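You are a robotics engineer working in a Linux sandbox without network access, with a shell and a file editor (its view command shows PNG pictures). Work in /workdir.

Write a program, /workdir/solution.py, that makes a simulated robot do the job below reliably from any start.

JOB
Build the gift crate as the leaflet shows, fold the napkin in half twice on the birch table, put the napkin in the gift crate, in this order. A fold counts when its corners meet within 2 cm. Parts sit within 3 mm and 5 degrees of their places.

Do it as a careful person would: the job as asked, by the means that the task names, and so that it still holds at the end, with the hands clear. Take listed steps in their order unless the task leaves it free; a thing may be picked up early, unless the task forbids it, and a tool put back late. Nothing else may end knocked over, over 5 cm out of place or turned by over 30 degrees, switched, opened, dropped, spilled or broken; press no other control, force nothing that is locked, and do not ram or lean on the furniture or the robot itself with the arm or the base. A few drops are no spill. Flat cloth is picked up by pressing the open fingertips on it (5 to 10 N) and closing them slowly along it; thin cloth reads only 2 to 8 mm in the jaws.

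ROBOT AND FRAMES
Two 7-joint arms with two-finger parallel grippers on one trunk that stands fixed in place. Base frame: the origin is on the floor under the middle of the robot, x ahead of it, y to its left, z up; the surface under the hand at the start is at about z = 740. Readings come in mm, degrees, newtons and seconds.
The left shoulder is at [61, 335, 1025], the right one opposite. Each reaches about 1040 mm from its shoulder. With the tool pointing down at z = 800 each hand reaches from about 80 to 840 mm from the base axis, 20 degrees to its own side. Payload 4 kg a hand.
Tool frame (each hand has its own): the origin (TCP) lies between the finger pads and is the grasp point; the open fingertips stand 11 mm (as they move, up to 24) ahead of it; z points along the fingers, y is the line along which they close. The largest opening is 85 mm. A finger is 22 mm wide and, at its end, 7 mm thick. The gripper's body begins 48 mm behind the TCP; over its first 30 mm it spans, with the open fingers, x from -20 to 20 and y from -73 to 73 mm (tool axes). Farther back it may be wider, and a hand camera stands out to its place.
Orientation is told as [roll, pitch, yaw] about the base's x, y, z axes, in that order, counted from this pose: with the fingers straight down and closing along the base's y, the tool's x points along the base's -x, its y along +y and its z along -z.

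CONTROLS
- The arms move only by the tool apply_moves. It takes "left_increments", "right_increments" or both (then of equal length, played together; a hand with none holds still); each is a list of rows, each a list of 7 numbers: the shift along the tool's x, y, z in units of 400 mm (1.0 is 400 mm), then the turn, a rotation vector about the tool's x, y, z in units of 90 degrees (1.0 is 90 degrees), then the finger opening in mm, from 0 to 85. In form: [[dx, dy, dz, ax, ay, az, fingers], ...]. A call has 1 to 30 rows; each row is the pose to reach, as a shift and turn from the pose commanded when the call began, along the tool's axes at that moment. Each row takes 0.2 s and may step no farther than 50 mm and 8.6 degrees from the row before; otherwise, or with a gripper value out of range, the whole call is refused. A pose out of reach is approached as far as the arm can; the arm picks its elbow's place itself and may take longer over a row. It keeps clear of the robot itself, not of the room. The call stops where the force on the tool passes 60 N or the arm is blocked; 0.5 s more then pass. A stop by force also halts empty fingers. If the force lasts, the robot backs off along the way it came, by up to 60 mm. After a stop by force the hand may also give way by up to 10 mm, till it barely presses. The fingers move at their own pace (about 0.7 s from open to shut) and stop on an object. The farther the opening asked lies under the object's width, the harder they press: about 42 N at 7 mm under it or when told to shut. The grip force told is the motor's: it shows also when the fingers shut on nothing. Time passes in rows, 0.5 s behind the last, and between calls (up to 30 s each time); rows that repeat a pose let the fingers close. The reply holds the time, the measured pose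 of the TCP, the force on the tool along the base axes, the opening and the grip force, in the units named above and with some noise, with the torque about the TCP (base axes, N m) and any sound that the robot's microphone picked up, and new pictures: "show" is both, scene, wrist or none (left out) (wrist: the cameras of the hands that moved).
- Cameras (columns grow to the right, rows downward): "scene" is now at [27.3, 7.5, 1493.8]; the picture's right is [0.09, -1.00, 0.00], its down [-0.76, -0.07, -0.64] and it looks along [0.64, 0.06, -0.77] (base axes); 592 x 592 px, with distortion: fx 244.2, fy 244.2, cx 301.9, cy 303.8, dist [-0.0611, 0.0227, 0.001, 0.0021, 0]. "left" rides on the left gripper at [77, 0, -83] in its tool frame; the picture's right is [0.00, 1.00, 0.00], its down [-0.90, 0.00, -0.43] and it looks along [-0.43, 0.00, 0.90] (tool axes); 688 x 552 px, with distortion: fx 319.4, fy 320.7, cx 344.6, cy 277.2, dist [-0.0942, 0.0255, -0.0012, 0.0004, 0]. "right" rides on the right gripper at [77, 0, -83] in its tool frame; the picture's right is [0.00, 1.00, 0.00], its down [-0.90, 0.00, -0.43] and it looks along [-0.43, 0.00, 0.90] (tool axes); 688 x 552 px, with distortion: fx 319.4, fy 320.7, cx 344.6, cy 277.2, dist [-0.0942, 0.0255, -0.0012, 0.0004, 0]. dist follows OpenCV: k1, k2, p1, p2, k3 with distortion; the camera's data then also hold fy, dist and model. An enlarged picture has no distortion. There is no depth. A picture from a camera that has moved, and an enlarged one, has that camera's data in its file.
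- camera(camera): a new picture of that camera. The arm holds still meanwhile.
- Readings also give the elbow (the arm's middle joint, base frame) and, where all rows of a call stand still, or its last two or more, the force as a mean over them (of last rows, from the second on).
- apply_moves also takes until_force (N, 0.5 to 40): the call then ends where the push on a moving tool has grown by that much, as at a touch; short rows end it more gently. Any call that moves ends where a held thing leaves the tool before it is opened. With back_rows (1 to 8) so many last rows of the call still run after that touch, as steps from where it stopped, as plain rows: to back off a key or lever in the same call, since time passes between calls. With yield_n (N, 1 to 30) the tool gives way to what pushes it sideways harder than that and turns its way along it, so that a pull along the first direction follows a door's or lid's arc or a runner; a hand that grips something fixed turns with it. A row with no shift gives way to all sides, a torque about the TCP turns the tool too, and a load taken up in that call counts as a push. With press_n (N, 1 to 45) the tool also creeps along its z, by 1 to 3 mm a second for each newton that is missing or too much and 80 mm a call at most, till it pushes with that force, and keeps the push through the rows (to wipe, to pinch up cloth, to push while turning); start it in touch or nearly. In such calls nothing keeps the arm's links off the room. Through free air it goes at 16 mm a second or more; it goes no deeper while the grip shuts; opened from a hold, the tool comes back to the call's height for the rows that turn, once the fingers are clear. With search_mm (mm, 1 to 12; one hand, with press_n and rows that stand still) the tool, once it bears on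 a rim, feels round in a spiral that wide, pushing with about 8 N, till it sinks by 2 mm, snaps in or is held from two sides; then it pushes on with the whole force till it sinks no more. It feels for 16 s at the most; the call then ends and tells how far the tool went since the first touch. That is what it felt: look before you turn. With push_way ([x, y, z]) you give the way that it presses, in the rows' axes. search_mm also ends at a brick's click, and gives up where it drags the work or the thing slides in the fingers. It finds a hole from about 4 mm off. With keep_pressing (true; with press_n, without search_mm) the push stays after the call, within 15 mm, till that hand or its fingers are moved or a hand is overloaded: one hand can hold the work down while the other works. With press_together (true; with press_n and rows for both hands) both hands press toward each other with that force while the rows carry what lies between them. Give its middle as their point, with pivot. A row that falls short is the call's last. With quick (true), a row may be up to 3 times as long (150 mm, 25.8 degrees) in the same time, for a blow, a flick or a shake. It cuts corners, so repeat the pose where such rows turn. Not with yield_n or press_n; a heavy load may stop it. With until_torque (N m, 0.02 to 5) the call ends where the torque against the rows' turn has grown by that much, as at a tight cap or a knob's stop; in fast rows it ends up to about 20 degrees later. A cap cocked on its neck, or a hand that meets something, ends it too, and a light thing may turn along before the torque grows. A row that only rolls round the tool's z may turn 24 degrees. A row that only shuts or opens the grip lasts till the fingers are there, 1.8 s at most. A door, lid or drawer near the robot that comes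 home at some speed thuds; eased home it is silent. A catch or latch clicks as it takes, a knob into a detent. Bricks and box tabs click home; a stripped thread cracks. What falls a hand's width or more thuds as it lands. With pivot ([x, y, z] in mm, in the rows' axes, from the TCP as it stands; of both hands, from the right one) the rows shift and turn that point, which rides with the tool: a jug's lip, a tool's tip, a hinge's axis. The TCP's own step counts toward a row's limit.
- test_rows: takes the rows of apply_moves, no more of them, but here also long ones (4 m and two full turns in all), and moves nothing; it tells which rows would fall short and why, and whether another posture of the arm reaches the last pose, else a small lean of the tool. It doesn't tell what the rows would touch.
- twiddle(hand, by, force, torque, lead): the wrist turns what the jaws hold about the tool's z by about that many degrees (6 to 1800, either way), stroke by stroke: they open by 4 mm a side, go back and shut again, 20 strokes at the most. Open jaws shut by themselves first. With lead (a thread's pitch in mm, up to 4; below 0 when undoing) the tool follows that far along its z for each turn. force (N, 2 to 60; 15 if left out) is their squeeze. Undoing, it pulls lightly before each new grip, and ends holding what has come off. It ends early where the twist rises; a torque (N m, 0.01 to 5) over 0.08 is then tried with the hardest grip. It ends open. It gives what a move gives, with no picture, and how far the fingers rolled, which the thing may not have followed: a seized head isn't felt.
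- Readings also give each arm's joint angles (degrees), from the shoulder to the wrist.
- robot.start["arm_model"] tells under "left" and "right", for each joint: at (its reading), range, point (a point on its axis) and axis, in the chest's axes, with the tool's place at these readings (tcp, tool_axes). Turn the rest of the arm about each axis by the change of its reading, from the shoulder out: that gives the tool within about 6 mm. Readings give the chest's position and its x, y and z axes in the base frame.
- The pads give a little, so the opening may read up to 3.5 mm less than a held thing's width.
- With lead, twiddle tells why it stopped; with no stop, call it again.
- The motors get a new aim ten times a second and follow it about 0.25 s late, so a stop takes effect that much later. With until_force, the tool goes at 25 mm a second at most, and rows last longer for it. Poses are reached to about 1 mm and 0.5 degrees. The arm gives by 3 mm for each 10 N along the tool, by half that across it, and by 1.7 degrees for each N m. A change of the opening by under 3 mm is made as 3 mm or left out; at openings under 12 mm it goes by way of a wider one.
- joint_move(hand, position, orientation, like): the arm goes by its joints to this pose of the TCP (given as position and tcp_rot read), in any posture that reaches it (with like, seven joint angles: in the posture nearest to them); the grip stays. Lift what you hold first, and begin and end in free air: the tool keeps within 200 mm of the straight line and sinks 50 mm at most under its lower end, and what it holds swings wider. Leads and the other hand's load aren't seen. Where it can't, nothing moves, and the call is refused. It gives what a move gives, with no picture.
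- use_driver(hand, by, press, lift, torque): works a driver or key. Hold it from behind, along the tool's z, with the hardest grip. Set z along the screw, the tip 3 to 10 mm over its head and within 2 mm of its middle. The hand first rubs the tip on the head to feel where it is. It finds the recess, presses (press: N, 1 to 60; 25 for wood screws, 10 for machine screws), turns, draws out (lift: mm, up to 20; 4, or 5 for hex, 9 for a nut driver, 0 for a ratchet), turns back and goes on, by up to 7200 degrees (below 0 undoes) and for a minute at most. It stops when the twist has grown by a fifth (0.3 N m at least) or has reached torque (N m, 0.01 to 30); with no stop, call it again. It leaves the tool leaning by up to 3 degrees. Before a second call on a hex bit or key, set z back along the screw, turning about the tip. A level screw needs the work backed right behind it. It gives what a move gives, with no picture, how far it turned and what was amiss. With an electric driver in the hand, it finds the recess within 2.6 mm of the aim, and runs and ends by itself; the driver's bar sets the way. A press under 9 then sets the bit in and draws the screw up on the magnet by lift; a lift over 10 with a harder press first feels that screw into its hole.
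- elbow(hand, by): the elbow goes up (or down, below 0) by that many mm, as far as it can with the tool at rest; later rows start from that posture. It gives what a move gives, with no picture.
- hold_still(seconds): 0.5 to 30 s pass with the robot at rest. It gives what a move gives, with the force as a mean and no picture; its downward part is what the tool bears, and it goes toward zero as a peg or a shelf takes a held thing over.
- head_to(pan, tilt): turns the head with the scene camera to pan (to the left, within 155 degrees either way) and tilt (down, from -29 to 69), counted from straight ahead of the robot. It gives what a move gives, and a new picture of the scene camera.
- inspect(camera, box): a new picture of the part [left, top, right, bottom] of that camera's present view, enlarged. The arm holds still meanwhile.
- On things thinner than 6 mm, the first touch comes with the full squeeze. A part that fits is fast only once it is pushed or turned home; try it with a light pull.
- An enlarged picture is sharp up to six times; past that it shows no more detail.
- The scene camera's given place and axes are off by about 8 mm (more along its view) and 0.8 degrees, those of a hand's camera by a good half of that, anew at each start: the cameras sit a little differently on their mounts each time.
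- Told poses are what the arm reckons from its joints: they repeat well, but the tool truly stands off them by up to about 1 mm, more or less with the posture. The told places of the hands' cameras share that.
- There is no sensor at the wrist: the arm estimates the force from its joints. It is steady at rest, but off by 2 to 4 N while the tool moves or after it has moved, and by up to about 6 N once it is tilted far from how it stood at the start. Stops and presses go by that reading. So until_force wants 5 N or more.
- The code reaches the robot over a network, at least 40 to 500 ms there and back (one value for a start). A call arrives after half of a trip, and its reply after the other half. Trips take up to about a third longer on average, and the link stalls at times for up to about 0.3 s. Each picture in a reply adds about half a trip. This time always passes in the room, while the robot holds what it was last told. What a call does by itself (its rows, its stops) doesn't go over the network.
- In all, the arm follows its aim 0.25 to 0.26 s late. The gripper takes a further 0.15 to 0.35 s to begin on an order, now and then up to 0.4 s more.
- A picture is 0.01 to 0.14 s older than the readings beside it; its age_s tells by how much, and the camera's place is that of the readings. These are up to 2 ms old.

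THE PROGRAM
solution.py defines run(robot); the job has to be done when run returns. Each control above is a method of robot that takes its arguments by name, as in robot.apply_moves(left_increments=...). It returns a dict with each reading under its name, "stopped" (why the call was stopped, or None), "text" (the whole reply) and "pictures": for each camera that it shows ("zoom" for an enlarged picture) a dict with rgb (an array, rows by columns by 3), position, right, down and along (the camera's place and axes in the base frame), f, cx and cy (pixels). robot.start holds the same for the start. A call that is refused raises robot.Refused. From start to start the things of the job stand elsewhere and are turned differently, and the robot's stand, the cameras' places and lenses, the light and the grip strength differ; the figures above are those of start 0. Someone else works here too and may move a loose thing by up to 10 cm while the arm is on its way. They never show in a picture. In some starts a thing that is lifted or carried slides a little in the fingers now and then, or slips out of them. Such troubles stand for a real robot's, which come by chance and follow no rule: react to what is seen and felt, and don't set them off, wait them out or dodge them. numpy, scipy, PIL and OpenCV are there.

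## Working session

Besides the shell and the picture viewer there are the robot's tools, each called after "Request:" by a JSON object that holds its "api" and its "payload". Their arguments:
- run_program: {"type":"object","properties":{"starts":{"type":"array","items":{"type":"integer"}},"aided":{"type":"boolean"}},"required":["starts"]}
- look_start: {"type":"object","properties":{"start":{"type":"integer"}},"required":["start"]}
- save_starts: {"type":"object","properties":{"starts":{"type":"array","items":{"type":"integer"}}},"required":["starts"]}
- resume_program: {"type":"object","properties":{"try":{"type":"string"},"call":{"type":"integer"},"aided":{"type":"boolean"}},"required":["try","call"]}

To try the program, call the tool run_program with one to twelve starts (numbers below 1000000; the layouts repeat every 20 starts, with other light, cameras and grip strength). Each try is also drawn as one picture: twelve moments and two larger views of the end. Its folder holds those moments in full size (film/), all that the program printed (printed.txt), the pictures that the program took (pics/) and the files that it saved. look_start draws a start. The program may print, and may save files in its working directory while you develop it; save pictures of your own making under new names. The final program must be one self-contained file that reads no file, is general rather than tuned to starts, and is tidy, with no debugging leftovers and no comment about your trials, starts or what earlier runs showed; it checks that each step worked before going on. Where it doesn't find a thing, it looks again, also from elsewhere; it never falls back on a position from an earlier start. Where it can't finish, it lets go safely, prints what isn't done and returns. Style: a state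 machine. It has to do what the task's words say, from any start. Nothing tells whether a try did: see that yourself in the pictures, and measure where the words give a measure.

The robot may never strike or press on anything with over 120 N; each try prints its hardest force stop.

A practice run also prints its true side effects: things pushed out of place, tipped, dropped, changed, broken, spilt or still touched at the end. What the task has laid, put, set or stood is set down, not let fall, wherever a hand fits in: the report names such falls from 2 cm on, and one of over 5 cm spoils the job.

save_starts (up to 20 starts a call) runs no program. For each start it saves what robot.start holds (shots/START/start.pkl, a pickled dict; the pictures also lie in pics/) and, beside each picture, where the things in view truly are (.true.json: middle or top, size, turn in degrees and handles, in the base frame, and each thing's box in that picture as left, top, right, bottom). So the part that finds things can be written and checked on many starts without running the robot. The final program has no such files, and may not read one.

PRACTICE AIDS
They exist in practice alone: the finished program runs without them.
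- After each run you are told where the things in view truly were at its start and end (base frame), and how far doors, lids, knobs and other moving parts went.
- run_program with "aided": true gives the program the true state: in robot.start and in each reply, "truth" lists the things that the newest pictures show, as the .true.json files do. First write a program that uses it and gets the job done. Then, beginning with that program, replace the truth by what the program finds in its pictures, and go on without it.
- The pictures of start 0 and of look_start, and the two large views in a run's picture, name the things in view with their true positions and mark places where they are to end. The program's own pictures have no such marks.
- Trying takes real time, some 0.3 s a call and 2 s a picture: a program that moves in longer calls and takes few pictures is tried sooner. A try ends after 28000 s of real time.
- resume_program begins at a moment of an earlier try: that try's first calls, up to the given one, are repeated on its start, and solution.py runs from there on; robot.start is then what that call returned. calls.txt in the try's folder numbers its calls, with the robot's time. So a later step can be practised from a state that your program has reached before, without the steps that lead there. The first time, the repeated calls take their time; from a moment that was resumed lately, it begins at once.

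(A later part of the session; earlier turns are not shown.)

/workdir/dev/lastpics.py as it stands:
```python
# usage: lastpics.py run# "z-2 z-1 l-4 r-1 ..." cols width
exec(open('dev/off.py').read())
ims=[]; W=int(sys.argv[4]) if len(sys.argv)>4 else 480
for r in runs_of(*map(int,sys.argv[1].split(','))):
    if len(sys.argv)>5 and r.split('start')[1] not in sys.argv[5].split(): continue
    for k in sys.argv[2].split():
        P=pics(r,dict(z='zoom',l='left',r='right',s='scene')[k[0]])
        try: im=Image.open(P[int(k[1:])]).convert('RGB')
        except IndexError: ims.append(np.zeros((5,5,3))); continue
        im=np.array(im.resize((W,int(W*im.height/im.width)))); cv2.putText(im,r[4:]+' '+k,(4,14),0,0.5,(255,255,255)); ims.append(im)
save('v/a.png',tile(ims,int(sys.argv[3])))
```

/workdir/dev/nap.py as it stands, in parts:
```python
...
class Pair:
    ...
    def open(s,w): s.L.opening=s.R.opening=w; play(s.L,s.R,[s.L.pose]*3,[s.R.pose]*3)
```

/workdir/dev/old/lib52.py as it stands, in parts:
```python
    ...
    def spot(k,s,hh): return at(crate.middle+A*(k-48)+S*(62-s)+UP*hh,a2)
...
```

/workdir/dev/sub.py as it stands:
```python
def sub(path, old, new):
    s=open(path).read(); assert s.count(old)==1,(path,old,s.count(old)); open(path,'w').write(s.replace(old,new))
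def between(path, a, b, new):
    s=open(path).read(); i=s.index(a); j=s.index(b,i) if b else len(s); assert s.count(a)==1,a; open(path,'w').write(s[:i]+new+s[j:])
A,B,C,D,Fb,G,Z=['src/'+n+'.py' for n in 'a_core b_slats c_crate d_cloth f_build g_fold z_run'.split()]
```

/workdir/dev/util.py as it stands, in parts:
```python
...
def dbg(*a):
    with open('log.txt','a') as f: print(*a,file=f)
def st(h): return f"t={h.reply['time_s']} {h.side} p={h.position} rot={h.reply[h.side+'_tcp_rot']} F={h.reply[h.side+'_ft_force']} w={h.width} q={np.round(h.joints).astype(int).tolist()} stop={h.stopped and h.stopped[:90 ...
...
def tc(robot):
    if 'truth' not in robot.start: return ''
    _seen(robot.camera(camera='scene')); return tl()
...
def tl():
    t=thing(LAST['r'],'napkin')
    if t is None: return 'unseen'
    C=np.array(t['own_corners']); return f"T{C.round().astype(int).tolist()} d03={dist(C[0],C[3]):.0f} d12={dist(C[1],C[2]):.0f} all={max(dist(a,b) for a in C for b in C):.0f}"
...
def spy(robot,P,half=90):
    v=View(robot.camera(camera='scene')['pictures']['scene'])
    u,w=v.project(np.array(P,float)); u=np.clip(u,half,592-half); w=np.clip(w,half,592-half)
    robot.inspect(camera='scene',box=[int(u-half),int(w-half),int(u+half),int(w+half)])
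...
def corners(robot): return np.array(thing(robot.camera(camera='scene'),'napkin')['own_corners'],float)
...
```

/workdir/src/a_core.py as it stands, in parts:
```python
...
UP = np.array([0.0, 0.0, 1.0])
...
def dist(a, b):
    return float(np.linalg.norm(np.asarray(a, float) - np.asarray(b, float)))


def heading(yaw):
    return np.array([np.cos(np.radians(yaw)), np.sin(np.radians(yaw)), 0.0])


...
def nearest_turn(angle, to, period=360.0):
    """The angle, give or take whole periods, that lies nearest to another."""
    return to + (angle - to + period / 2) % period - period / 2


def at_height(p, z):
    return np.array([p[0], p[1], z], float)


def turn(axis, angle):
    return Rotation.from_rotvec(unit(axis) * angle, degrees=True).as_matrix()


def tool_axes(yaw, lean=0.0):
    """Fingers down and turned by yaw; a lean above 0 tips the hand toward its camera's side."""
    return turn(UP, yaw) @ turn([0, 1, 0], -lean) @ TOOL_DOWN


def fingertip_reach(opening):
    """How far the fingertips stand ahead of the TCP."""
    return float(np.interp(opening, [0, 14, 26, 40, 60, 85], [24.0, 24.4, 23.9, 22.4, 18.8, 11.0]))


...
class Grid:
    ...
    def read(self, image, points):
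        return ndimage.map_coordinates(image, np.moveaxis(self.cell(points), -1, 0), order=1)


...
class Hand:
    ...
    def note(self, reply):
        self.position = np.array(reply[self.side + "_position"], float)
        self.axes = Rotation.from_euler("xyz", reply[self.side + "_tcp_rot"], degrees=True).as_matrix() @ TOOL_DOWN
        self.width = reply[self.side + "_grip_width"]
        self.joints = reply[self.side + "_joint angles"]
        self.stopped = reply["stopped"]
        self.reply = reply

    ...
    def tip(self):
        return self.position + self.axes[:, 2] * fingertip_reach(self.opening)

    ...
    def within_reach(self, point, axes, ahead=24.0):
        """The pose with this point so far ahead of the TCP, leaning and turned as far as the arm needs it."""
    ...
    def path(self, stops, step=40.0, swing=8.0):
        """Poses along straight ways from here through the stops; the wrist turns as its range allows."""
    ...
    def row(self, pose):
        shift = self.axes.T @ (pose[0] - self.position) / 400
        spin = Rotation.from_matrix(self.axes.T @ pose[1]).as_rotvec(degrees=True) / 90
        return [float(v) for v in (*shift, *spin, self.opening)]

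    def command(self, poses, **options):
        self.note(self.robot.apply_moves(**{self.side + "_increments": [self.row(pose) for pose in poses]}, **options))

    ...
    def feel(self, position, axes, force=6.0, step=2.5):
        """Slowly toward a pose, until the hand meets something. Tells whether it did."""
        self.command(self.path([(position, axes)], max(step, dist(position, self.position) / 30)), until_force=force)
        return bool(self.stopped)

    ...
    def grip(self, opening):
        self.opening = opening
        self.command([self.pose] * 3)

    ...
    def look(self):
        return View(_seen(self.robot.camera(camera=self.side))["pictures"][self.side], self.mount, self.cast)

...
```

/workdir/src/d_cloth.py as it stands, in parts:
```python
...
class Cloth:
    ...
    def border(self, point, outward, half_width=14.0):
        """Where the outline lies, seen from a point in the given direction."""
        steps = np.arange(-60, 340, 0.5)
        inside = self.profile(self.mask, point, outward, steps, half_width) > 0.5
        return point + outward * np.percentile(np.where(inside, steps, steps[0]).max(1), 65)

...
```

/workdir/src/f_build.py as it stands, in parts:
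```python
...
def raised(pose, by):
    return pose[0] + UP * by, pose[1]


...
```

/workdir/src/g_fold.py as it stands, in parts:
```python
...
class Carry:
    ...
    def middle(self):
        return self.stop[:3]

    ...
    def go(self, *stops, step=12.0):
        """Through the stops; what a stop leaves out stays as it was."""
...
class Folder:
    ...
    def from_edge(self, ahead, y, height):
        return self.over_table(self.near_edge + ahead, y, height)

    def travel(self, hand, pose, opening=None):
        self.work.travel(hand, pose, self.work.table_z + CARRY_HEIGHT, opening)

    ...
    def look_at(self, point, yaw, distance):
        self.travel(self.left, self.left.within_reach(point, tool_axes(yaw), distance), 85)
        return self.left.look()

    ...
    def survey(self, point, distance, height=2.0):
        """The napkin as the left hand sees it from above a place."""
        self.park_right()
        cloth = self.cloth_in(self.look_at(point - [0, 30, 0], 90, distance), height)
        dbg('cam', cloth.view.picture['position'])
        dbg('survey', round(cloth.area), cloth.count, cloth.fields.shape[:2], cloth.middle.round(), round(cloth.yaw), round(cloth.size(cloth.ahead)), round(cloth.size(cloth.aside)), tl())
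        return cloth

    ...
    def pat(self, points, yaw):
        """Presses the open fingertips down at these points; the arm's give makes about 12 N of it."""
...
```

```bash
cd /workdir; for s in 261 268 272; do echo == $s; grep "^mount L\|^pegs\|TROUB" runs/131_start$s/log.txt | head -3; done; for s in 266 267 269; do echo == $s; grep -v "^cam\|^hands\|^cast\|^pegs\|^hem" runs/131_start$s/log.txt | cut -c1-250 | tail -22; done
```

```text
== 261
pegs [ -9.73 -14.27  -1.37  -1.47  -0.65  -0.24  26.55 -22.23   0.01  -0.03]
mount L [ -9.73 -14.27  -1.37  -1.47  -0.65  -0.24] 22.775170892641796
pegs [  2.39  11.44   1.38   1.33   0.54  -0.17  28.44 -31.43  -0.02  -0.1 ]
== 268
pegs [ -0.06   0.66   0.09   0.09   0.03  -0.04  34.29 -35.35   0.    -0.01]
mount L [-0.06  0.66  0.09  0.09  0.03 -0.04] 2.607964930006787
pegs [ -0.02   0.82   0.06   0.11   0.02  -0.04  34.31 -35.36   0.    -0.01]
== 272
pegs [ -0.6    4.68 -17.85   0.53   0.25   0.12  28.48 -23.28  -0.15   0.02]
mount L [ -0.6    4.68 -17.85   0.53   0.25   0.12] 9.292584837111534
pegs [  3.71   1.44 -14.18   0.    -0.58   0.14  29.91 -20.82  -0.22   0.13]
== 266
VAR 6 {'STRETCH': 7, 'BRUSH': 20}
- get_to_know
MARK built 24.9
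mount L [-0.12 -0.04 -0.34 -0.03  0.01  0.05] 0.07552748171614354
edges 200.0 536.0 251.0
- draw_out
tray [663.53 239.14 756.  ] 1.5 0.665276838200433 cloth [ 3.2  -4.08  6.  ] 2.5347237662638706 24313.0
snatch 2.4
- spread_near
survey 48298 9 (3, 3) [370. 219. 742.] 6 292 193 T[[346, 306, 740], [204, 146, 741], [518, 151, 742], [451, 358, 741]] d03=117 d12=314 all=326
dragged [array([234., 393., 744.]), array([234., 111., 741.])]
- spread_far
survey 60995 35 (7, 6) [326. 269. 742.] 23 249 273 T[[287, 409, 740], [207, 110, 741], [496, 224, 742], [403, 418, 741]] d03=116 d12=311 all=365
TROUBLE the corners lie too close together
== 267
- get_to_know
MARK built 92.7
mount L [-10.93 -10.93  -2.37  -1.11  -0.18   0.34] 17.754623459294294
- get_to_know
MARK built 126.7
mount L [-7.47 -1.04 -2.5   0.52 -0.49  0.04] 16.821639996665247
- get_to_know
MARK built 161.3
mount L [ 2.62 -8.37 -5.67 -0.79 -2.07 -0.21] 20.026641756280057
- get_to_know
MARK built 195.0
mount L [ 1.64 -0.3   0.23 -0.04 -0.24 -0.09] 1.373854917817141
- get_to_know
MARK built 230.0
mount L [ 0.91 -0.18 -0.01 -0.04 -0.14 -0.06] 0.28486943773273765
edges 210.0 539.0 254.0
- draw_out
tray [673.4  281.76 756.  ] -1.5 0.49176491158349167 cloth [ 4.87 -6.05  6.  ] 2.736751283664957 22668.0
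snatch 2.3
- spread_near
survey 48391 6 (2, 3) [379. 255. 742.] 1 265 201 T[[305, 311, 742], [223, 168, 741], [540, 177, 742], [491, 362, 741]] d03=193 d12=317 all=331
TROUBLE the corners lie too close together
== 269
VAR 9 {'STRETCH': 15, 'BRUSH': 20}
- get_to_know
MARK built 20.7
mount L [15.66  1.85 -3.16  0.   -3.64  4.92] 0.04002770536210676
edges 265.0 544.0 259.0
- draw_out
tray [675.08 359.1  756.  ] -24.0 0.5475604633490243 cloth [ 4.54 -6.91  6.  ] 1.639473685750822 22747.0
snatch 2.4
- spread_near
survey 46561 2 (1, 2) [450. 292. 742.] 22 268 216 T[[339, 366, 743], [305, 167, 741], [593, 239, 744], [443, 452, 741]] d03=135 d12=297 all=317
dragged [array([287., 401., 741.]), array([287., 117., 741.])]
- spread_far
survey 51210 29 (5, 7) [352. 242. 742.] 36 241 270 T[[256, 295, 667], [240, 62, 720], [506, 190, 742], [270, 402, 741]] d03=131 d12=296 all=342
TROUBLE the corners lie too close together
```

```bash
cd /workdir; for s in 262 263 264 265 270 271; do echo == $s; grep "^VAR\|^pinch \[\|^carried\|^top\|TROUB" runs/131_start$s/log.txt | cut -c1-170; done; bash dev/cs 131 hang
```

```text
== 262
VAR 2 {'STRETCH': 7, 'BRUSH': 20}
pinch [2.4, 2.4] T[[288, 484, 741], [243, 174, 741], [531, 176, 742], [527, 497, 741]] d03=239 d12=288 all=430
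carried [385. 334. 791.  90. 281.] [2.4, 2.0] [-1.8, 1.4] 
carried [385. 334. 926.  90. 281.] [2.4, 2.0] [-1.9, 2.7] T[[388, 494, 785], [379, 178, 780], [383, 176, 781], [390, 494, 780]] d03=5 d12=5 all=318
carried [192. 324. 925.  90. 281.] [2.4, 2.0] [-0.8, 1.8] T[[196, 483, 785], [179, 168, 780], [187, 165, 780], [198, 483, 779]] d03=6 d12=9 all=318
carried [469. 324. 746.  90. 281.] [2.4, 2.0] [-1.6, 3.1] 
top length 68.41395004091521
top length 74.16142445312467
== 263
VAR 3 {'STRETCH': 9, 'PINCH_INSET': 13, 'BRUSH': 20}
pinch [1.5, 2.5] T[[245, 477, 746], [235, 157, 741], [525, 149, 742], [521, 468, 741]] d03=276 d12=290 all=431
carried [382. 296. 791.  89. 288.] [1.5, 2.5] [3.0, 0.7] 
carried [382. 296. 926.  89. 288.] [1.5, 2.5] [2.1, 0.1] T[[378, 469, 778], [377, 150, 779], [396, 142, 780], [391, 460, 772]] d03=17 d12=21 all=328
carried [190. 230. 925.  90. 288.] [1.5, 2.5] [3.3, 0.0] T[[180, 402, 777], [184, 83, 779], [203, 74, 779], [195, 391, 768]] d03=21 d12=21 all=329
carried [467. 230. 746.  90. 288.] [1.5, 2.5] [2.0, 0.7] 
top length 59.576720646995796
top length 74.54158078168946
== 264
VAR 4 {'STRETCH': 9, 'PINCH_INSET': 21, 'BRUSH': 20}
pinch [1.6, 1.6] T[[191, 472, 736], [189, 150, 737], [476, 146, 742], [474, 466, 741]] d03=283 d12=287 all=433
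carried [333. 303. 791.  88. 273.] [1.6, 1.6] [-1.0, 0.5] 
carried [333. 303. 926.  88. 273.] [1.6, 1.6] [-1.5, -0.3] T[[343, 467, 780], [325, 151, 780], [332, 151, 780], [343, 462, 783]] d03=6 d12=7 all=317
carried [191. 243. 925.  90. 273.] [1.6, 1.6] [-0.4, 0.9] T[[205, 407, 778], [195, 91, 779], [204, 91, 779], [205, 403, 782]] d03=6 d12=9 all=316
carried [468. 243. 746.  90. 273.] [1.6, 1.6] [-1.8, -0.4] 
top length 70.42419090654771
top length 74.16643909752153
== 265
VAR 5 {'STRETCH': 15, 'BRUSH': 20}
pinch [2.5, 3.5] T[[261, 471, 741], [209, 158, 741], [499, 154, 742], [490, 471, 741]] d03=229 d12=290 all=421
carried [351. 300. 791.  90. 289.] [2.0, 2.0] [-3.6, 2.1] 
carried [351. 300. 926.  90. 289.] [2.0, 2.0] [-4.1, 2.5] T[[352, 470, 781], [346, 154, 781], [353, 155, 784], [362, 459, 782]] d03=15 d12=8 all=316
carried [189. 230. 925.  90. 289.] [2.0, 2.0] [-4.5, 3.8] T[[188, 400, 779], [187, 84, 779], [190, 86, 782], [202, 388, 780]] d03=18 d12=5 all=316
carried [466. 230. 746.  90. 289.] [2.0, 2.0] [-4.4, 3.4] 
top length 70.13085129620421
top length 75.37843911872747
== 270
VAR 10 {'STRETCH': 7, 'BRUSH': 20}
pinch [2.0, 2.0] T[[228, 429, 746], [234, 111, 741], [522, 108, 742], [509, 428, 741]] d03=281 d12=288 all=435
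carried [368. 260. 792.  89. 282.] [2.0, 2.0] [0.5, -1.1] 
carried [368. 260. 927.  89. 282.] [2.0, 2.0] [-0.6, -1.4] T[[368, 426, 782], [356, 112, 793], [358, 111, 767], [383, 428, 786]] d03=16 d12=26 all=319
carried [179. 230. 925.  90. 282.] [2.0, 2.0] [0.7, 1.6] T[[184, 397, 782], [177, 82, 791], [181, 82, 765], [197, 399, 786]] d03=14 d12=26 all=318
carried [456. 230. 746.  90. 282.] [2.0, 2.0] [0.1, 1.8] 
top length 65.05996257397288
top length 62.07858015431864
== 271
VAR 11 {'STRETCH': 9, 'PINCH_INSET': 13, 'BRUSH': 20}
pinch [1.9, 3.4] T[[349, 417, 741], [281, 113, 741], [566, 109, 745], [563, 429, 741]] d03=214 d12=285 all=424
carried [410. 262. 791.  89. 292.] [1.5, 1.5] [-0.2, 0.6] 
carried [410. 262. 926.  89. 292.] [1.5, 1.5] [-0.1, 0.6] T[[419, 422, 797], [387, 109, 813], [415, 105, 763], [425, 423, 770]] d03=28 d12=57 all=319
carried [225. 230. 925.  90. 292.] [1.5, 1.5] [0.4, 0.8] T[[230, 390, 795], [206, 77, 812], [239, 73, 763], [239, 391, 768]] d03=28 d12=59 all=319
carried [502. 230. 746.  90. 292.] [1.5, 1.5] [-1.1, -0.4] 
top length 90.0714321127287
top length 88.34640057934367
top length 90.0831612872135
top length 88.20675806711816
top length 90.15209929801979
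top length 88.26057539933034
top length 89.6577613835315
top length 88.40419609275867
top length 90.86255015296759
top length 88.54389166884344
top length 90.11044617555866
top length 88.27766765178986
top length 89.38563385143215
top length 88.35657283782551
top length 90.04322865354253
top length 88.51567354261722
TROUBLE pinch_half keeps failing

261  {STRETCH: 15, BRUSH: 20} [TROUBLE get_to_know keeps failing]
262  {STRETCH: 7, BRUSH: 20}
    H4.0(2,-1,2 0,2,1)  F 0,-2,1|7,1,3|-2,-1,14  p 0,-1,0|7,2,2|1,-2,2 =8
    Q4.0 0,-2,1|6,1,2|-7,-3,2 [han 6,9,6|32,12,10|36,11,26  =46]  E 7,8,1|18,8,3|5,7,4 =20
263  {STRETCH: 9, PINCH_INSET: 13, BRUSH: 20}
    H2.9(1,9,4 -2,12,1)  F 4,1,4|8,-13,2|-4,-9,15  p 6,1,3|9,-13,1|2,-9,5 =16
    Q2.9 5,2,3|9,-12,1|1,-12,4 [han 13,19,20|24,-2,13|29,-6,19  =35]  E -8,22,4|5,10,4|-1,20,9 =24
264  {STRETCH: 9, PINCH_INSET: 21, BRUSH: 20}
    H3.2(-2,5,1 -3,2,0)  F 5,4,1|14,1,5|2,-1,16  p 5,4,1|14,2,2|3,1,8 =14
    Q7.6 6,4,1|13,1,2|-9,4,7 [han 63,-11,-6|55,-22,-5|58,10,56  =81]  E 73,-89,-13|44,-102,-10|-33,35,-1 =164
265  {STRETCH: 15, BRUSH: 20}
    H2.8(2,11,4 -8,2,0)  F 9,2,3|10,-11,3|-29,-22,31  p 9,3,2|10,-5,3|-28,-14,15 =43
    Q8.8 9,2,2|10,-6,3|-28,-15,15 [han 6,9,0|16,-1,2|19,-26,30  =48]  E 23,16,3|27,15,4|5,3,18 =31
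266  {STRETCH: 7, BRUSH: 20} [TROUBLE the corners lie too close together]
267  {STRETCH: 9, PINCH_INSET: 13, BRUSH: 20} [TROUBLE the corners lie too close together]
268  {STRETCH: 9, PINCH_INSET: 21, BRUSH: 20} [TROUBLE get_to_know keeps failing]
269  {STRETCH: 15, BRUSH: 20} [TROUBLE the corners lie too close together]
270  {STRETCH: 7, BRUSH: 20}
    H3.5(-4,0,5 22,2,1)  F 0,5,1|1,6,3|-7,27,2  p -1,5,1|0,6,2|-9,27,1 =28
    Q6.1 0,6,1|-2,5,2|-22,29,-2 [han 7,9,7|7,4,11|-6,27,36  =45]  E -1,7,2|-1,4,3|-36,19,0 =41
271  {STRETCH: 9, PINCH_INSET: 13, BRUSH: 20} [TROUBLE pinch_half keeps failing]
272  {STRETCH: 9, PINCH_INSET: 21, BRUSH: 20} [TROUBLE get_to_know keeps failing]
```

```bash
cd /workdir; for d in runs/131*; do echo -n "${d#runs/131_start} "; grep "^pegs" $d/log.txt | tail -1 | tr '\n' ' '; grep "^mount L" $d/log.txt | tail -1 | awk '{printf "%.2f\n",$NF}'; done; sed -n '/^def see_peg_tip/,/^def cal/p' src/c_crate.py; grep -h "^pegs" runs/107*/log.txt | head -4; grep -n "calibrate_on_pegs\|def see_peg_tip" -A3 keep/src_1[01]*/*.py | head -40; ls keep
```

```text
261 pegs [ -0.34   0.52  -0.1    0.08   0.06  -0.01  34.4  -35.25  -0.    -0.01] 2.61
262 pegs [ -0.02  -0.28  -0.05  -0.06  -0.     0.01  34.34 -35.35  -0.     0.02] 0.09
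263 pegs [ -0.31   0.17  -0.1   -0.01   0.03   0.01  34.32 -35.25  -0.01   0.01] 0.84
264 pegs [  0.05   0.02   0.02   0.01  -0.    -0.01  34.41 -35.37   0.     0.  ] 0.04
265 pegs [  0.15   0.1   -0.13  -0.01  -0.03  -0.03  34.31 -35.37  -0.01   0.  ] 0.22
266 pegs [ -0.12  -0.04  -0.34  -0.03   0.01   0.05  34.49 -35.38  -0.01   0.  ] 0.08
267 pegs [  0.91  -0.18  -0.01  -0.04  -0.14  -0.06  34.29 -35.36   0.     0.  ] 0.28
268 pegs [  0.05   0.61   0.14   0.09   0.01  -0.04  34.31 -35.37  -0.01  -0.02] 8.91
269 pegs [ 15.66   1.85  -3.16   0.    -3.64   4.92  21.16 -25.6    0.     0.15] 0.04
270 pegs [  0.17   0.34   0.07   0.06  -0.03  -0.01  34.36 -35.32  -0.03   0.01] 0.17
271 pegs [  6.26 -13.76  -8.7   -1.59   0.62   1.36  22.64 -23.65   0.02   0.15] 0.39
272 pegs [ -0.91   5.18 -17.61   0.62   0.33   0.06  28.44 -23.29  -0.09   0.03] 9.33
def see_peg_tip(view, guess, reach):
    """Pixel of the pale spot that a peg's tip makes in the finished crate's upper slat."""
    grid = Grid(guess - reach - 8, guess + reach + 8, guess[2], 0.5)
    purple = np.clip(view.tints(grid.points)[1], -0.2, 0.5)
    round_it = np.min([slid_mean(purple, arc * 5.5 / grid.step) for arc in np.split(SPOKES, 5)], 0)
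    spots = round_it - ndimage.gaussian_filter(purple, 1.5 / grid.step)
    rough = grid.point(peak(spots))
    weights = np.maximum(round_it.flat[spots.argmax()] - purple, 0) * (np.linalg.norm(grid.points - rough, axis=-1) < 4.5)
    return view.project(np.average(grid.points.reshape(-1, 3), 0, weights.ravel() + 1e-9))


def calibrate_on_pegs(views, crate):
pegs [-1.85 -1.36 -0.94  0.26  0.32 -0.01 -1.13  0.8  -0.13 -0.17] 0.8602060371303892
pegs [-0.27 -3.25 -1.51  0.11  0.13  0.01 -1.99  1.39 -0.07 -0.02] 0.9612172757495171
pegs [-1.61 -2.17 -1.06  0.19  0.22 -0.12 -0.94  0.71 -0.08 -0.18] 0.7861033914460624
pegs [-0.44  2.59  1.07  0.16  0.03  0.08  0.28 -0.51 -0.05  0.23] 0.44710669089307936
calib_pegs.py
d_cloth_old.py
g_fold_107.py
g_fold_112.py
g_fold_113.py
g_fold_corner.py
src_122
src_130
src_crate1
src_hang
src_pre_ugrep: keep/src_1[01]*/*.py: No such file or directory
```

```bash
cd /workdir; cat keep/calib_pegs.py | head -40; cat > dev/ik.py <<'F'
exec(open('dev/off.py').read())
S=pickle.load(open('shots/0/start.pkl','rb')); M=S['arm_model']['left']; chest=np.array(S['chest position'])
at=np.array(M['at'],float); rng=np.array(M['range'],float); P=np.array(M['point'],float); AX=np.array(M['axis'],float)
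def fk(q):
    R=np.eye(3); t=np.zeros(3); pts=[]
    for k in range(7):
        r=turn(AX[k],q[k]-at[k]); pts.append(R@P[k]+t+chest); t=R@(P[k]-r@P[k])+t; R=R@r
    return R@np.array(M['tcp'])+t+chest, R@np.array(M['tool_axes']).T, pts
def ik(pos,axes,q0):
    def e(q):
        p,a,_=fk(q); return np.r_[p-pos,300*Rotation.from_matrix(a.T@axes).as_rotvec(),0.002*(q-q0)]
    r=optimize.least_squares(e,np.clip(q0,rng[:,0]+1,rng[:,1]-1),bounds=(rng[:,0],rng[:,1])); return r.x,np.linalg.norm(r.fun[:6])
if __name__=='__main__':
    print(rng.tolist()); print(fk(at)[:2])
    for edge in (535,685):
      for x in (300,420):
        for yaw in (180,0):
            q=np.array([-40,25,-30,95,15,62,30. if yaw else 170]); out=[]
            for lean in range(0,91,10):
                ax=turn([1,0,0],-lean)@tool_axes(yaw); q,err=ik(np.array([x,edge+5,742.])-24*ax[:,2],ax,q)
                if lean in(40,60,70,80): out.append(f'{lean}:{q.round().astype(int).tolist()} e{err:.0f}')
            print(edge,x,yaw,*out)
F
python3 dev/ik.py
```

```text
def calibrate_on_pegs(views, crate, built=0):
    """A camera's mount error, from pictures of a crate whose pose is about known, and the pegs' fit in the poorest."""
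    values = np.zeros(10)
    for reach in (14, 4, 2):
        seen = [fit_crate([view], crate, built, reach, range(4)) for view in views]
        pixels = [view.project(found.pegs() + UP * PEG_HEIGHT) for view, (found, _) in zip(views, seen)]

        def errors(values):
            tips = Crate(crate.middle + values[6:9], crate.yaw + values[9]).pegs() + UP * PEG_HEIGHT
            for view in views:
                view.set_mount(values[:6])
            missed = [view.project(tips) - found for view, found in zip(views, pixels)]
            return np.concatenate([np.ravel(missed), values / [10, 10, 10, 1, 1, 1, 4, 4, 3, 1]])

        values = optimize.least_squares(errors, values, loss="cauchy", f_scale=reach / 2).x
        dbg('pegs', values, np.std(errors(values)[:-10]))
    return values[:6], min(fits.mean() for _, fits in seen)


[[-175.0, 175.0], [-126.0, 126.0], [-175.0, 175.0], [2.0, 145.0], [-175.0, 175.0], [-117.0, 117.0], [-175.0, 175.0]]
(array([531.8, 111.1, 990.3]), array([[-1.,  0.,  0.],
       [ 0.,  1., -0.],
       [-0., -0., -1.]]))
535 300 180 40:[-79, 59, -30, 97, 3, 63, 52] e0 60:[-80, 74, -30, 80, 0, 84, 56] e0 70:[-80, 81, -30, 71, -2, 95, 57] e0 80:[-80, 89, -30, 62, -4, 105, 57] e0
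535 300 0 40:[-97, 104, -101, 97, 62, 101, 175] e0 60:[-94, 120, -114, 82, 61, 117, 175] e15 70:[-94, 122, -113, 78, 55, 117, 175] e32 80:[-95, 125, -111, 74, 50, 117, 175] e48
535 420 180 40:[-67, 64, -32, 82, 1, 68, 43] e0 60:[-69, 79, -34, 63, -4, 90, 48] e0 70:[-68, 87, -35, 53, -7, 101, 48] e0 80:[-67, 96, -36, 42, -10, 112, 47] e0
535 420 0 40:[-81, 104, -104, 81, 65, 101, 175] e0 60:[-76, 119, -125, 68, 69, 117, 175] e18 70:[-76, 122, -125, 64, 63, 117, 175] e35 80:[-77, 125, -125, 60, 58, 117, 175] e50
685 300 180 40:[-79, 69, -26, 64, 6, 87, 58] e0 60:[-76, 87, -27, 34, 2, 116, 60] e0 70:[-79, 90, -30, 36, 1, 117, 58] e32 80:[-82, 93, -35, 39, 1, 117, 55] e64
685 300 0 40:[-94, 108, -117, 81, 75, 117, 175] e72 60:[-95, 111, -115, 71, 63, 117, 175] e110 70:[-95, 114, -114, 66, 57, 117, 175] e126 80:[-96, 117, -112, 62, 50, 117, 175] e139
685 420 180 40:[-67, 76, -28, 45, 3, 95, 50] e0 60:[-67, 92, -36, 21, 2, 117, 50] e23 70:[-70, 94, -41, 24, 2, 117, 47] e53 80:[-73, 98, -48, 27, 2, 117, 43] e82
685 420 0 40:[-78, 108, -124, 69, 83, 117, 175] e74 60:[-80, 112, -126, 59, 71, 117, 175] e110 70:[-81, 114, -125, 54, 65, 117, 175] e125 80:[-81, 117, -125, 50, 58, 117, 175] e138
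```

```bash
cd /workdir; cat > dev/lib57.py <<'F'
P=dict(over=28,roll=55,gap=5,from_corner=76,press=4,bias=4.5,end=58,lean=15,lay=((-105,170),(-68,138),(-30,100),(10,62),(44,28)),brush=6,rel=20,pat=True,h=9)
def slide(f,robot,cloth):
    L=f.left; ahead,aside=cloth.ahead,cloth.aside; edge_y=f.left_edge-P['bias']
    rim=cloth.border(cloth.middle,aside,40); spot=at_height(rim-aside*55,f.work.table_z+3)
    start=L.within_reach(spot,tool_axes(cloth.yaw+90),fingertip_reach(70))
    end=L.within_reach(np.array([min(spot[0],f.near_edge+140),edge_y+P['over']-55,spot[2]]),tool_axes(90),fingertip_reach(70))
    f.travel(L,raised(start,60),70); L.go(raised(start,16),step=15); L.feel(*raised(start,-8),5)
    dz=L.position[2]-start[0][2]
    L.command(L.path([raised(end,dz)],max(8,dist(start[0],end[0])/28)),press_n=P['press'])
    L.go(raised(L.pose,70),step=12); dbg('slid',L.tip.round(),tc(robot))
def faces(f,robot):
    L=f.left; w=f.work; edge_y=f.left_edge-P['bias']
    f.left_edge+=40; cloth=f.survey(f.from_edge(140,edge_y-50,0),200,4); f.left_edge-=40
    corner=cloth.border(cloth.middle+cloth.aside*30,-cloth.ahead,20); x=corner[0]+P['from_corner']
    dbg('overhang',cloth.border(cloth.middle,cloth.aside,40)[1]-edge_y,corner)
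    ax=turn([1,0,0],-P['roll'])@tool_axes(180); n=ax[:,1]*np.sign(ax[1,1]); O=np.array([x,edge_y,w.table_z])
    def low(y,z,wd): return O+[0,y,z]-n*wd/2-ax[:,2]*fingertip_reach(wd),ax
    g=P['gap']
    f.travel(L,L.within_reach(O+[0,0,130],tool_axes(180)),56)
    L.go(low(45,50,56),step=20); L.go(low(45,-28,56),low(g+1,-28,56),step=10); dbg('under',st(L)); L.look()
    L.go(low(g+1,-4,56),step=5); L.look()
    rows=[]
    for wd in (48,40,32,24,16,12,0,0,0):
        L.opening=wd; rows.append(L.row(low(g+1+max(wd,4)*0.0,0,max(wd,4))))
    L.note(robot.apply_moves(left_increments=rows)); dbg('plough',L.width,L.tip-O,L.reply['left_ft_force'],tc(robot)); L.look()
    off=x-cloth.middle[0]; t=L.tip
    L.go(*(L.within_reach(t+[0,-b,u],turn([1,0,0],-r)@tool_axes(180)) for b,u,r in ((4,25,P['roll']),(45,100,30),(100,185,0))),step=13)
    dbg('hang',L.width,tc(robot)); spy(robot,L.tip-UP*60,70)
    yaw=nearest_turn(w.crate.yaw,0,90)
    def over(b,h,r=0): return L.within_reach(w.crate.middle+heading(yaw)*off+heading(yaw+90)*b+UP*h,turn(heading(yaw),-r)@tool_axes(yaw+180))
    L.go(over(160,195),over(P['lay'][0][0],195),step=20); dbg('hang',L.width,tc(robot))
    L.go(*(over(*s,P['lean']*k/4) for k,s in enumerate(P['lay'])),over(P['end'],P['h'],P['lean']),step=12); dbg('down',L.width,st(L),tc(robot))
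    L.grip(P['rel']); L.go(over(P['end']+P['brush'],P['h']+10,P['lean']),over(P['end']+P['brush'],90,P['lean']),step=8)
    f.look_at(w.crate.middle,90,160); dbg('IN',tl())
    if P['pat']:
        f.pat([w.crate.middle+heading(yaw)*a+heading(yaw+90)*(P['end']+8) for a in (25,-45)],yaw+90); f.look_at(w.crate.middle,90,160); dbg('END',tl())
F
cat > dev/e66.py <<'F'
@resumed
def run(w,f,robot):
    P.update(V); dbg('VAR',V)
    C=corners(robot); cloth=f.survey(at_height(C.mean(0)+[75,-45,0],740),200,5)
    slide(f,robot,cloth); faces(f,robot)
F
bash dev/rs e66 113_start228 "V=dict()"
```

```text
(no output)
```

Request:
{"api": "resume_program", "payload": {"try": "113_start228", "call": 501, "aided": true}}

```text
start 228: the program ran to its end; ended at 746 s after 17 calls; force stops 0; side effects: none; picture: runs/132_start228/film.png
truly, at the start (base frame, mm): gift crate middle [404.0, -46.0, 770.0], turned -92.0 degrees; purple slat middle [237.0, -272.0, 752.0], turned 94.0 degrees; purple slat middle [284.0, -320.0, 752.0], turned -90.0 degrees; orange slat middle [461.0, -318.0, 752.0], turned -90.0 degrees; orange slat middle [497.0, -320.0, 752.0], turned -90.0 degrees; purple slat middle [319.0, -322.0, 752.0], turned -90.0 degrees; purple slat middle [355.0, -318.0, 752.0], turned -90.0 degrees; orange slat middle [532.0, -322.0, 752.0], turned -90.0 degrees; orange slat middle [707.0, -320.0, 744.0], turned -62.0 degrees; purple slat middle [390.0, -320.0, 752.0], turned -90.0 degrees; purple slat middle [426.0, -322.0, 752.0], turned -90.0 degrees; napkin middle [657.0, 411.0, 759.0], its own corners [[565.0, 490.0, 745.0], [593.0, 310.0, 756.0], [746.0, 329.0, 745.0], [724.0, 509.0, 745.0]], 30% lying open; birch table top [498.0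, 100.0, 740.0], turned -90.0 degrees; gift crate top [404.0, -46.0, 751.0], turned -92.0 degrees; crate leaflet middle [666.0, 60.0, 873.0], turned -91.0 degrees; slat board middle [408.0, -320.0, 744.0], turned -90.0 degrees
truly, at the end (base frame, mm): gift crate middle [405.0, -46.0, 770.0], turned -93.0 degrees; purple slat middle [301.0, -41.0, 791.0], turned 87.0 degrees; purple slat middle [508.0, -51.0, 791.0], turned -93.0 degrees; orange slat middle [410.0, 58.0, 764.0], turned 177.0 degrees; orange slat middle [401.0, -150.0, 764.0], turned 177.0 degrees; purple slat middle [509.0, -50.0, 773.0], turned -92.0 degrees; purple slat middle [301.0, -41.0, 773.0], turned -93.0 degrees; orange slat middle [409.0, 59.0, 782.0], turned 177.0 degrees; orange slat middle [400.0, -149.0, 782.0], turned 177.0 degrees; purple slat middle [509.0, -51.0, 755.0], turned -93.0 degrees; purple slat middle [300.0, -40.0, 755.0], turned -93.0 degrees; napkin middle [345.0, 632.0, 744.0], its own corners [[276.0, 711.0, 738.0], [269.0, 718.0, 737.0], [269.0, 711.0, 745.0], [278.0, 709.0, 738.0]], 27% lying open; birch table top [498.0, 100.0, 740.0], turned -90.0 degrees; gift crate top [405.0, -46.0, 751.0], turned -93.0 degrees; slat board middle [408.0, -320.0, 744.0], turned -90.0 degrees
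```

```bash
cd /workdir; grep -v "^still\|^mount\|^cast\|^edges\|^tray\|^cam" runs/132_start228/log.txt | cut -c1-260; rm -f v/a.png; python3 dev/lastpics.py 132 "l1 l2 l3 l4 z0 l5" 3 560
```

```text
VAR {}
survey 22881 16 (4, 4) [392. 382. 745.] 3 152 147 T[[322, 451, 742], [314, 458, 742], [315, 450, 746], [324, 449, 741]] d03=3 d12=9 all=13
slid [344. 658. 812.] T[[276, 711, 738], [269, 718, 737], [269, 711, 745], [278, 709, 738]] d03=3 d12=11 all=13
survey 22869 16 (4, 4) [344. 639. 744.] 0 152 148 T[[276, 711, 738], [269, 718, 737], [269, 711, 745], [278, 709, 738]] d03=3 d12=11 all=13
overhang 27.273199757471275 [268.98 668.83 744.  ]
int the arm fell short
int t=745.9 left p=[342.8 730.  824.2] rot=[54.1, 0.6, -178.6] F=[-1.8, 2.5, 1.9] w=56.4 q=[-72, 79, -20, 32, -8, 118, 58] stop=None
int t=737.3 right p=[ 400.1 -375.5 1060. ] rot=[0.1, 0.2, -89.8] F=[3.3, 0.9, 0.0] w=60.0 q=[4, 5, 14, 99, -1, 76, 100] stop=None
int ['left hand out of reach, approached as far as the arm can: row 1 (row 1: joint 6 at its end (1 is at the shoulder); short by 11.0 mm and 2.0 degrees)']
int []
```

View /workdir/v/a.png

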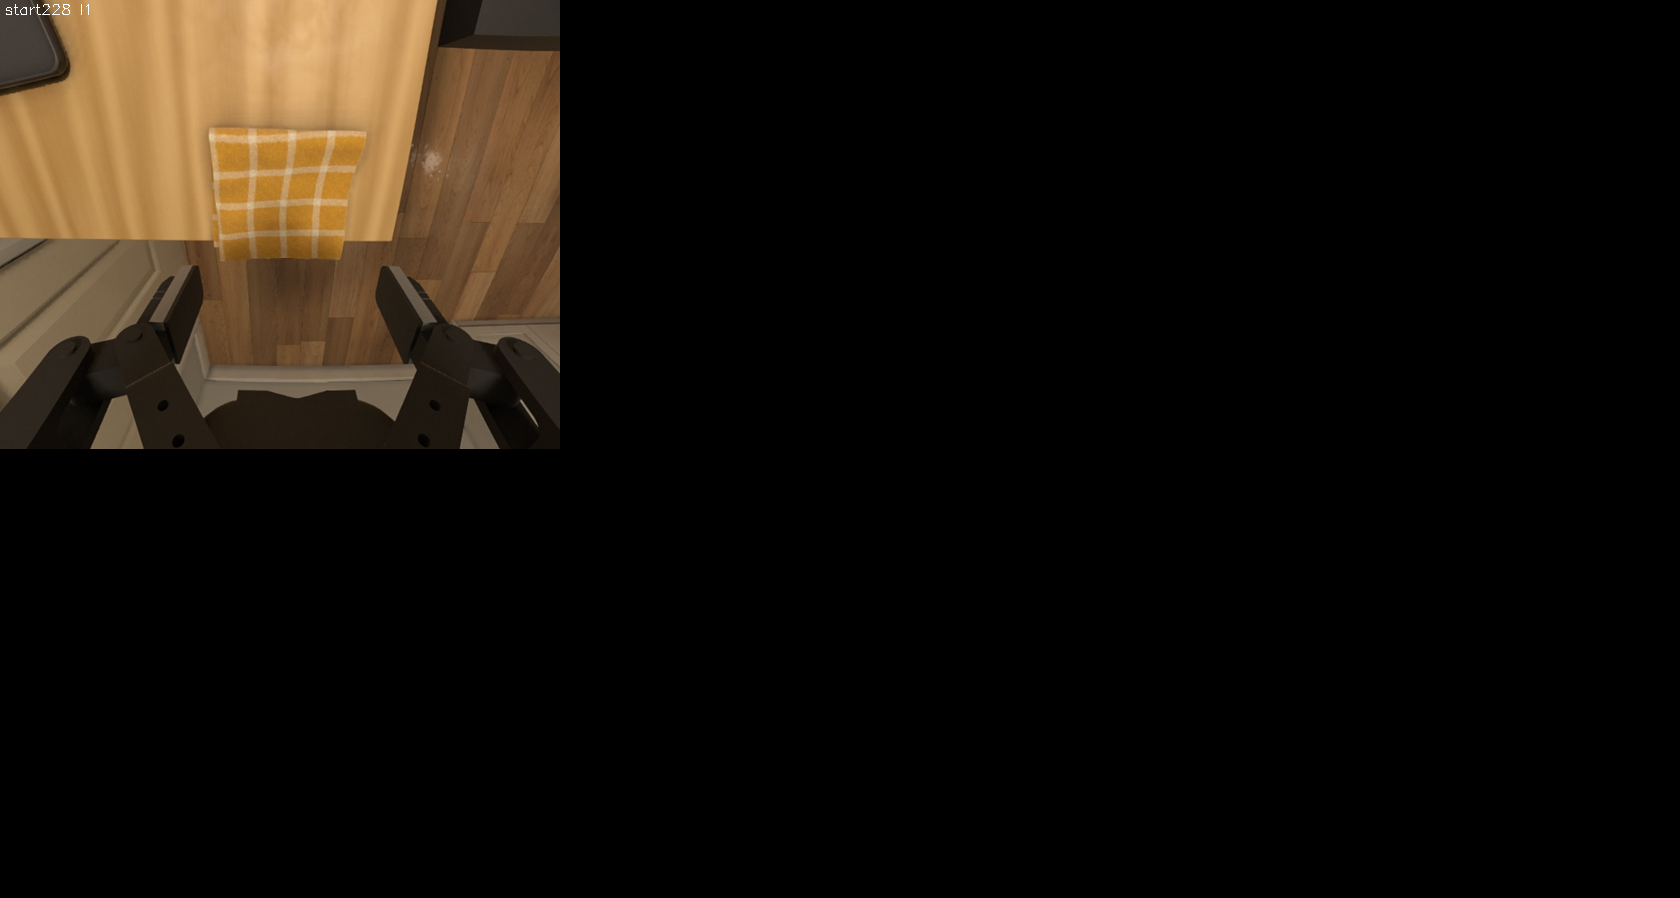

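```bash
cd /workdir; python3 - <<'F'
exec(open('dev/sub.py').read())
sub('dev/lib57.py',"L.go(low(45,50,56),step=20); L.go(low(45,-28,56),low(g+1,-28,56),step=10)","L.go(low(38,25,56),step=20); L.go(low(38,-32,56),low(g+1,-32,56),step=10)")
F
bash dev/rs e66 113_start228 "V=dict(roll=45)"
```

```text
(no output)
```

Request:
{"api": "resume_program", "payload": {"try": "113_start228", "call": 501, "aided": true}}

```text
start 228: the program ran to its end; ended at 791 s after 46 calls; force stops 0; side effects: none; picture: runs/133_start228/film.png
truly, at the start (base frame, mm): gift crate middle [404.0, -46.0, 770.0], turned -92.0 degrees; purple slat middle [237.0, -272.0, 752.0], turned 94.0 degrees; purple slat middle [284.0, -320.0, 752.0], turned -90.0 degrees; orange slat middle [461.0, -318.0, 752.0], turned -90.0 degrees; orange slat middle [497.0, -320.0, 752.0], turned -90.0 degrees; purple slat middle [319.0, -322.0, 752.0], turned -90.0 degrees; purple slat middle [355.0, -318.0, 752.0], turned -90.0 degrees; orange slat middle [532.0, -322.0, 752.0], turned -90.0 degrees; orange slat middle [707.0, -320.0, 744.0], turned -62.0 degrees; purple slat middle [390.0, -320.0, 752.0], turned -90.0 degrees; purple slat middle [426.0, -322.0, 752.0], turned -90.0 degrees; napkin middle [657.0, 411.0, 759.0], its own corners [[565.0, 490.0, 745.0], [593.0, 310.0, 756.0], [746.0, 329.0, 745.0], [724.0, 509.0, 745.0]], 30% lying open; birch table top [498.0, 100.0, 740.0], turned -90.0 degrees; gift crate top [404.0, -46.0, 751.0], turned -92.0 degrees; crate leaflet middle [666.0, 60.0, 873.0], turned -91.0 degrees; slat board middle [408.0, -320.0, 744.0], turned -90.0 degrees
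truly, at the end (base frame, mm): gift crate middle [405.0, -46.0, 770.0], turned -93.0 degrees; purple slat middle [301.0, -41.0, 791.0], turned 87.0 degrees; purple slat middle [508.0, -51.0, 791.0], turned -93.0 degrees; orange slat middle [410.0, 58.0, 764.0], turned 177.0 degrees; orange slat middle [401.0, -150.0, 764.0], turned 177.0 degrees; purple slat middle [509.0, -50.0, 773.0], turned -92.0 degrees; purple slat middle [301.0, -41.0, 773.0], turned -93.0 degrees; orange slat middle [409.0, 59.0, 782.0], turned 177.0 degrees; orange slat middle [400.0, -149.0, 782.0], turned 177.0 degrees; purple slat middle [509.0, -51.0, 755.0], turned -93.0 degrees; purple slat middle [300.0, -40.0, 755.0], turned -93.0 degrees; napkin middle [406.0, -39.0, 754.0], its own corners [[343.0, 47.0, 753.0], [333.0, 49.0, 753.0], [331.0, 39.0, 757.0], [342.0, 40.0, 752.0]], 27% lying open; birch table top [498.0, 100.0, 740.0], turned -90.0 degrees; gift crate top [405.0, -46.0, 751.0], turned -93.0 degrees; crate leaflet middle [666.0, 60.0, 873.0], turned -91.0 degrees; slat board middle [408.0, -320.0, 744.0], turned -90.0 degrees
```

```bash
cd /workdir; grep -v "^still\|^mount\|^cast\|^edges\|^tray\|^cam" runs/133_start228/log.txt | cut -c1-260; rm -f v/a.png; python3 dev/lastpics.py 133 "l2 l3 l4 z0 l5 l6" 3 560
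```

```text
VAR {'roll': 45}
survey 22881 16 (4, 4) [392. 382. 745.] 3 152 147 T[[322, 451, 742], [314, 458, 742], [315, 450, 746], [324, 449, 741]] d03=3 d12=9 all=13
slid [343. 658. 812.] T[[277, 711, 738], [269, 719, 737], [270, 712, 745], [279, 710, 738]] d03=2 d12=11 all=13
survey 22996 16 (4, 4) [344. 638. 744.] 0 152 148 T[[277, 711, 738], [269, 719, 737], [270, 712, 745], [279, 710, 738]] d03=2 d12=11 all=13
overhang 26.903344690387826 [268.75 668.33 744.  ]
under t=746.5 left p=[345.1 685.1 741.4] rot=[45.1, -0.1, -179.9] F=[-2.2, 2.8, 1.8] w=56.4 q=[-63, 71, 1, 58, -19, 92, 70] stop=None
plough 4.0 [0.51 3.73 4.02] [-1.5, 0.4, 5.2] T[[278, 714, 745], [272, 721, 750], [271, 714, 751], [281, 712, 743]] d03=4 d12=7 all=15
hang 3.2 T[[329, 632, 931], [324, 638, 929], [270, 594, 950], [338, 634, 913]] d03=20 d12=73 all=87
hang 3.2 T[[385, -106, 949], [381, -100, 946], [328, -134, 966], [389, -102, 934]] d03=16 d12=66 all=76
down 4.0 t=772.4 left p=[406.8  18.6 784.2] rot=[15.4, 0.1, 178.0] F=[0.2, 0.5, 4.8] w=4.0 q=[17, 41, -24, 111, 7, 22, -38] stop=None T[[352, 47, 756], [347, 47, 753], [333, 32, 779], [348, 40, 754]] d03=8 d12=33 all=33
IN T[[343, 47, 753], [333, 49, 752], [331, 39, 757], [343, 40, 752]] d03=7 d12=11 all=15
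END T[[343, 47, 753], [333, 49, 753], [331, 39, 757], [342, 40, 752]] d03=7 d12=11 all=15
```

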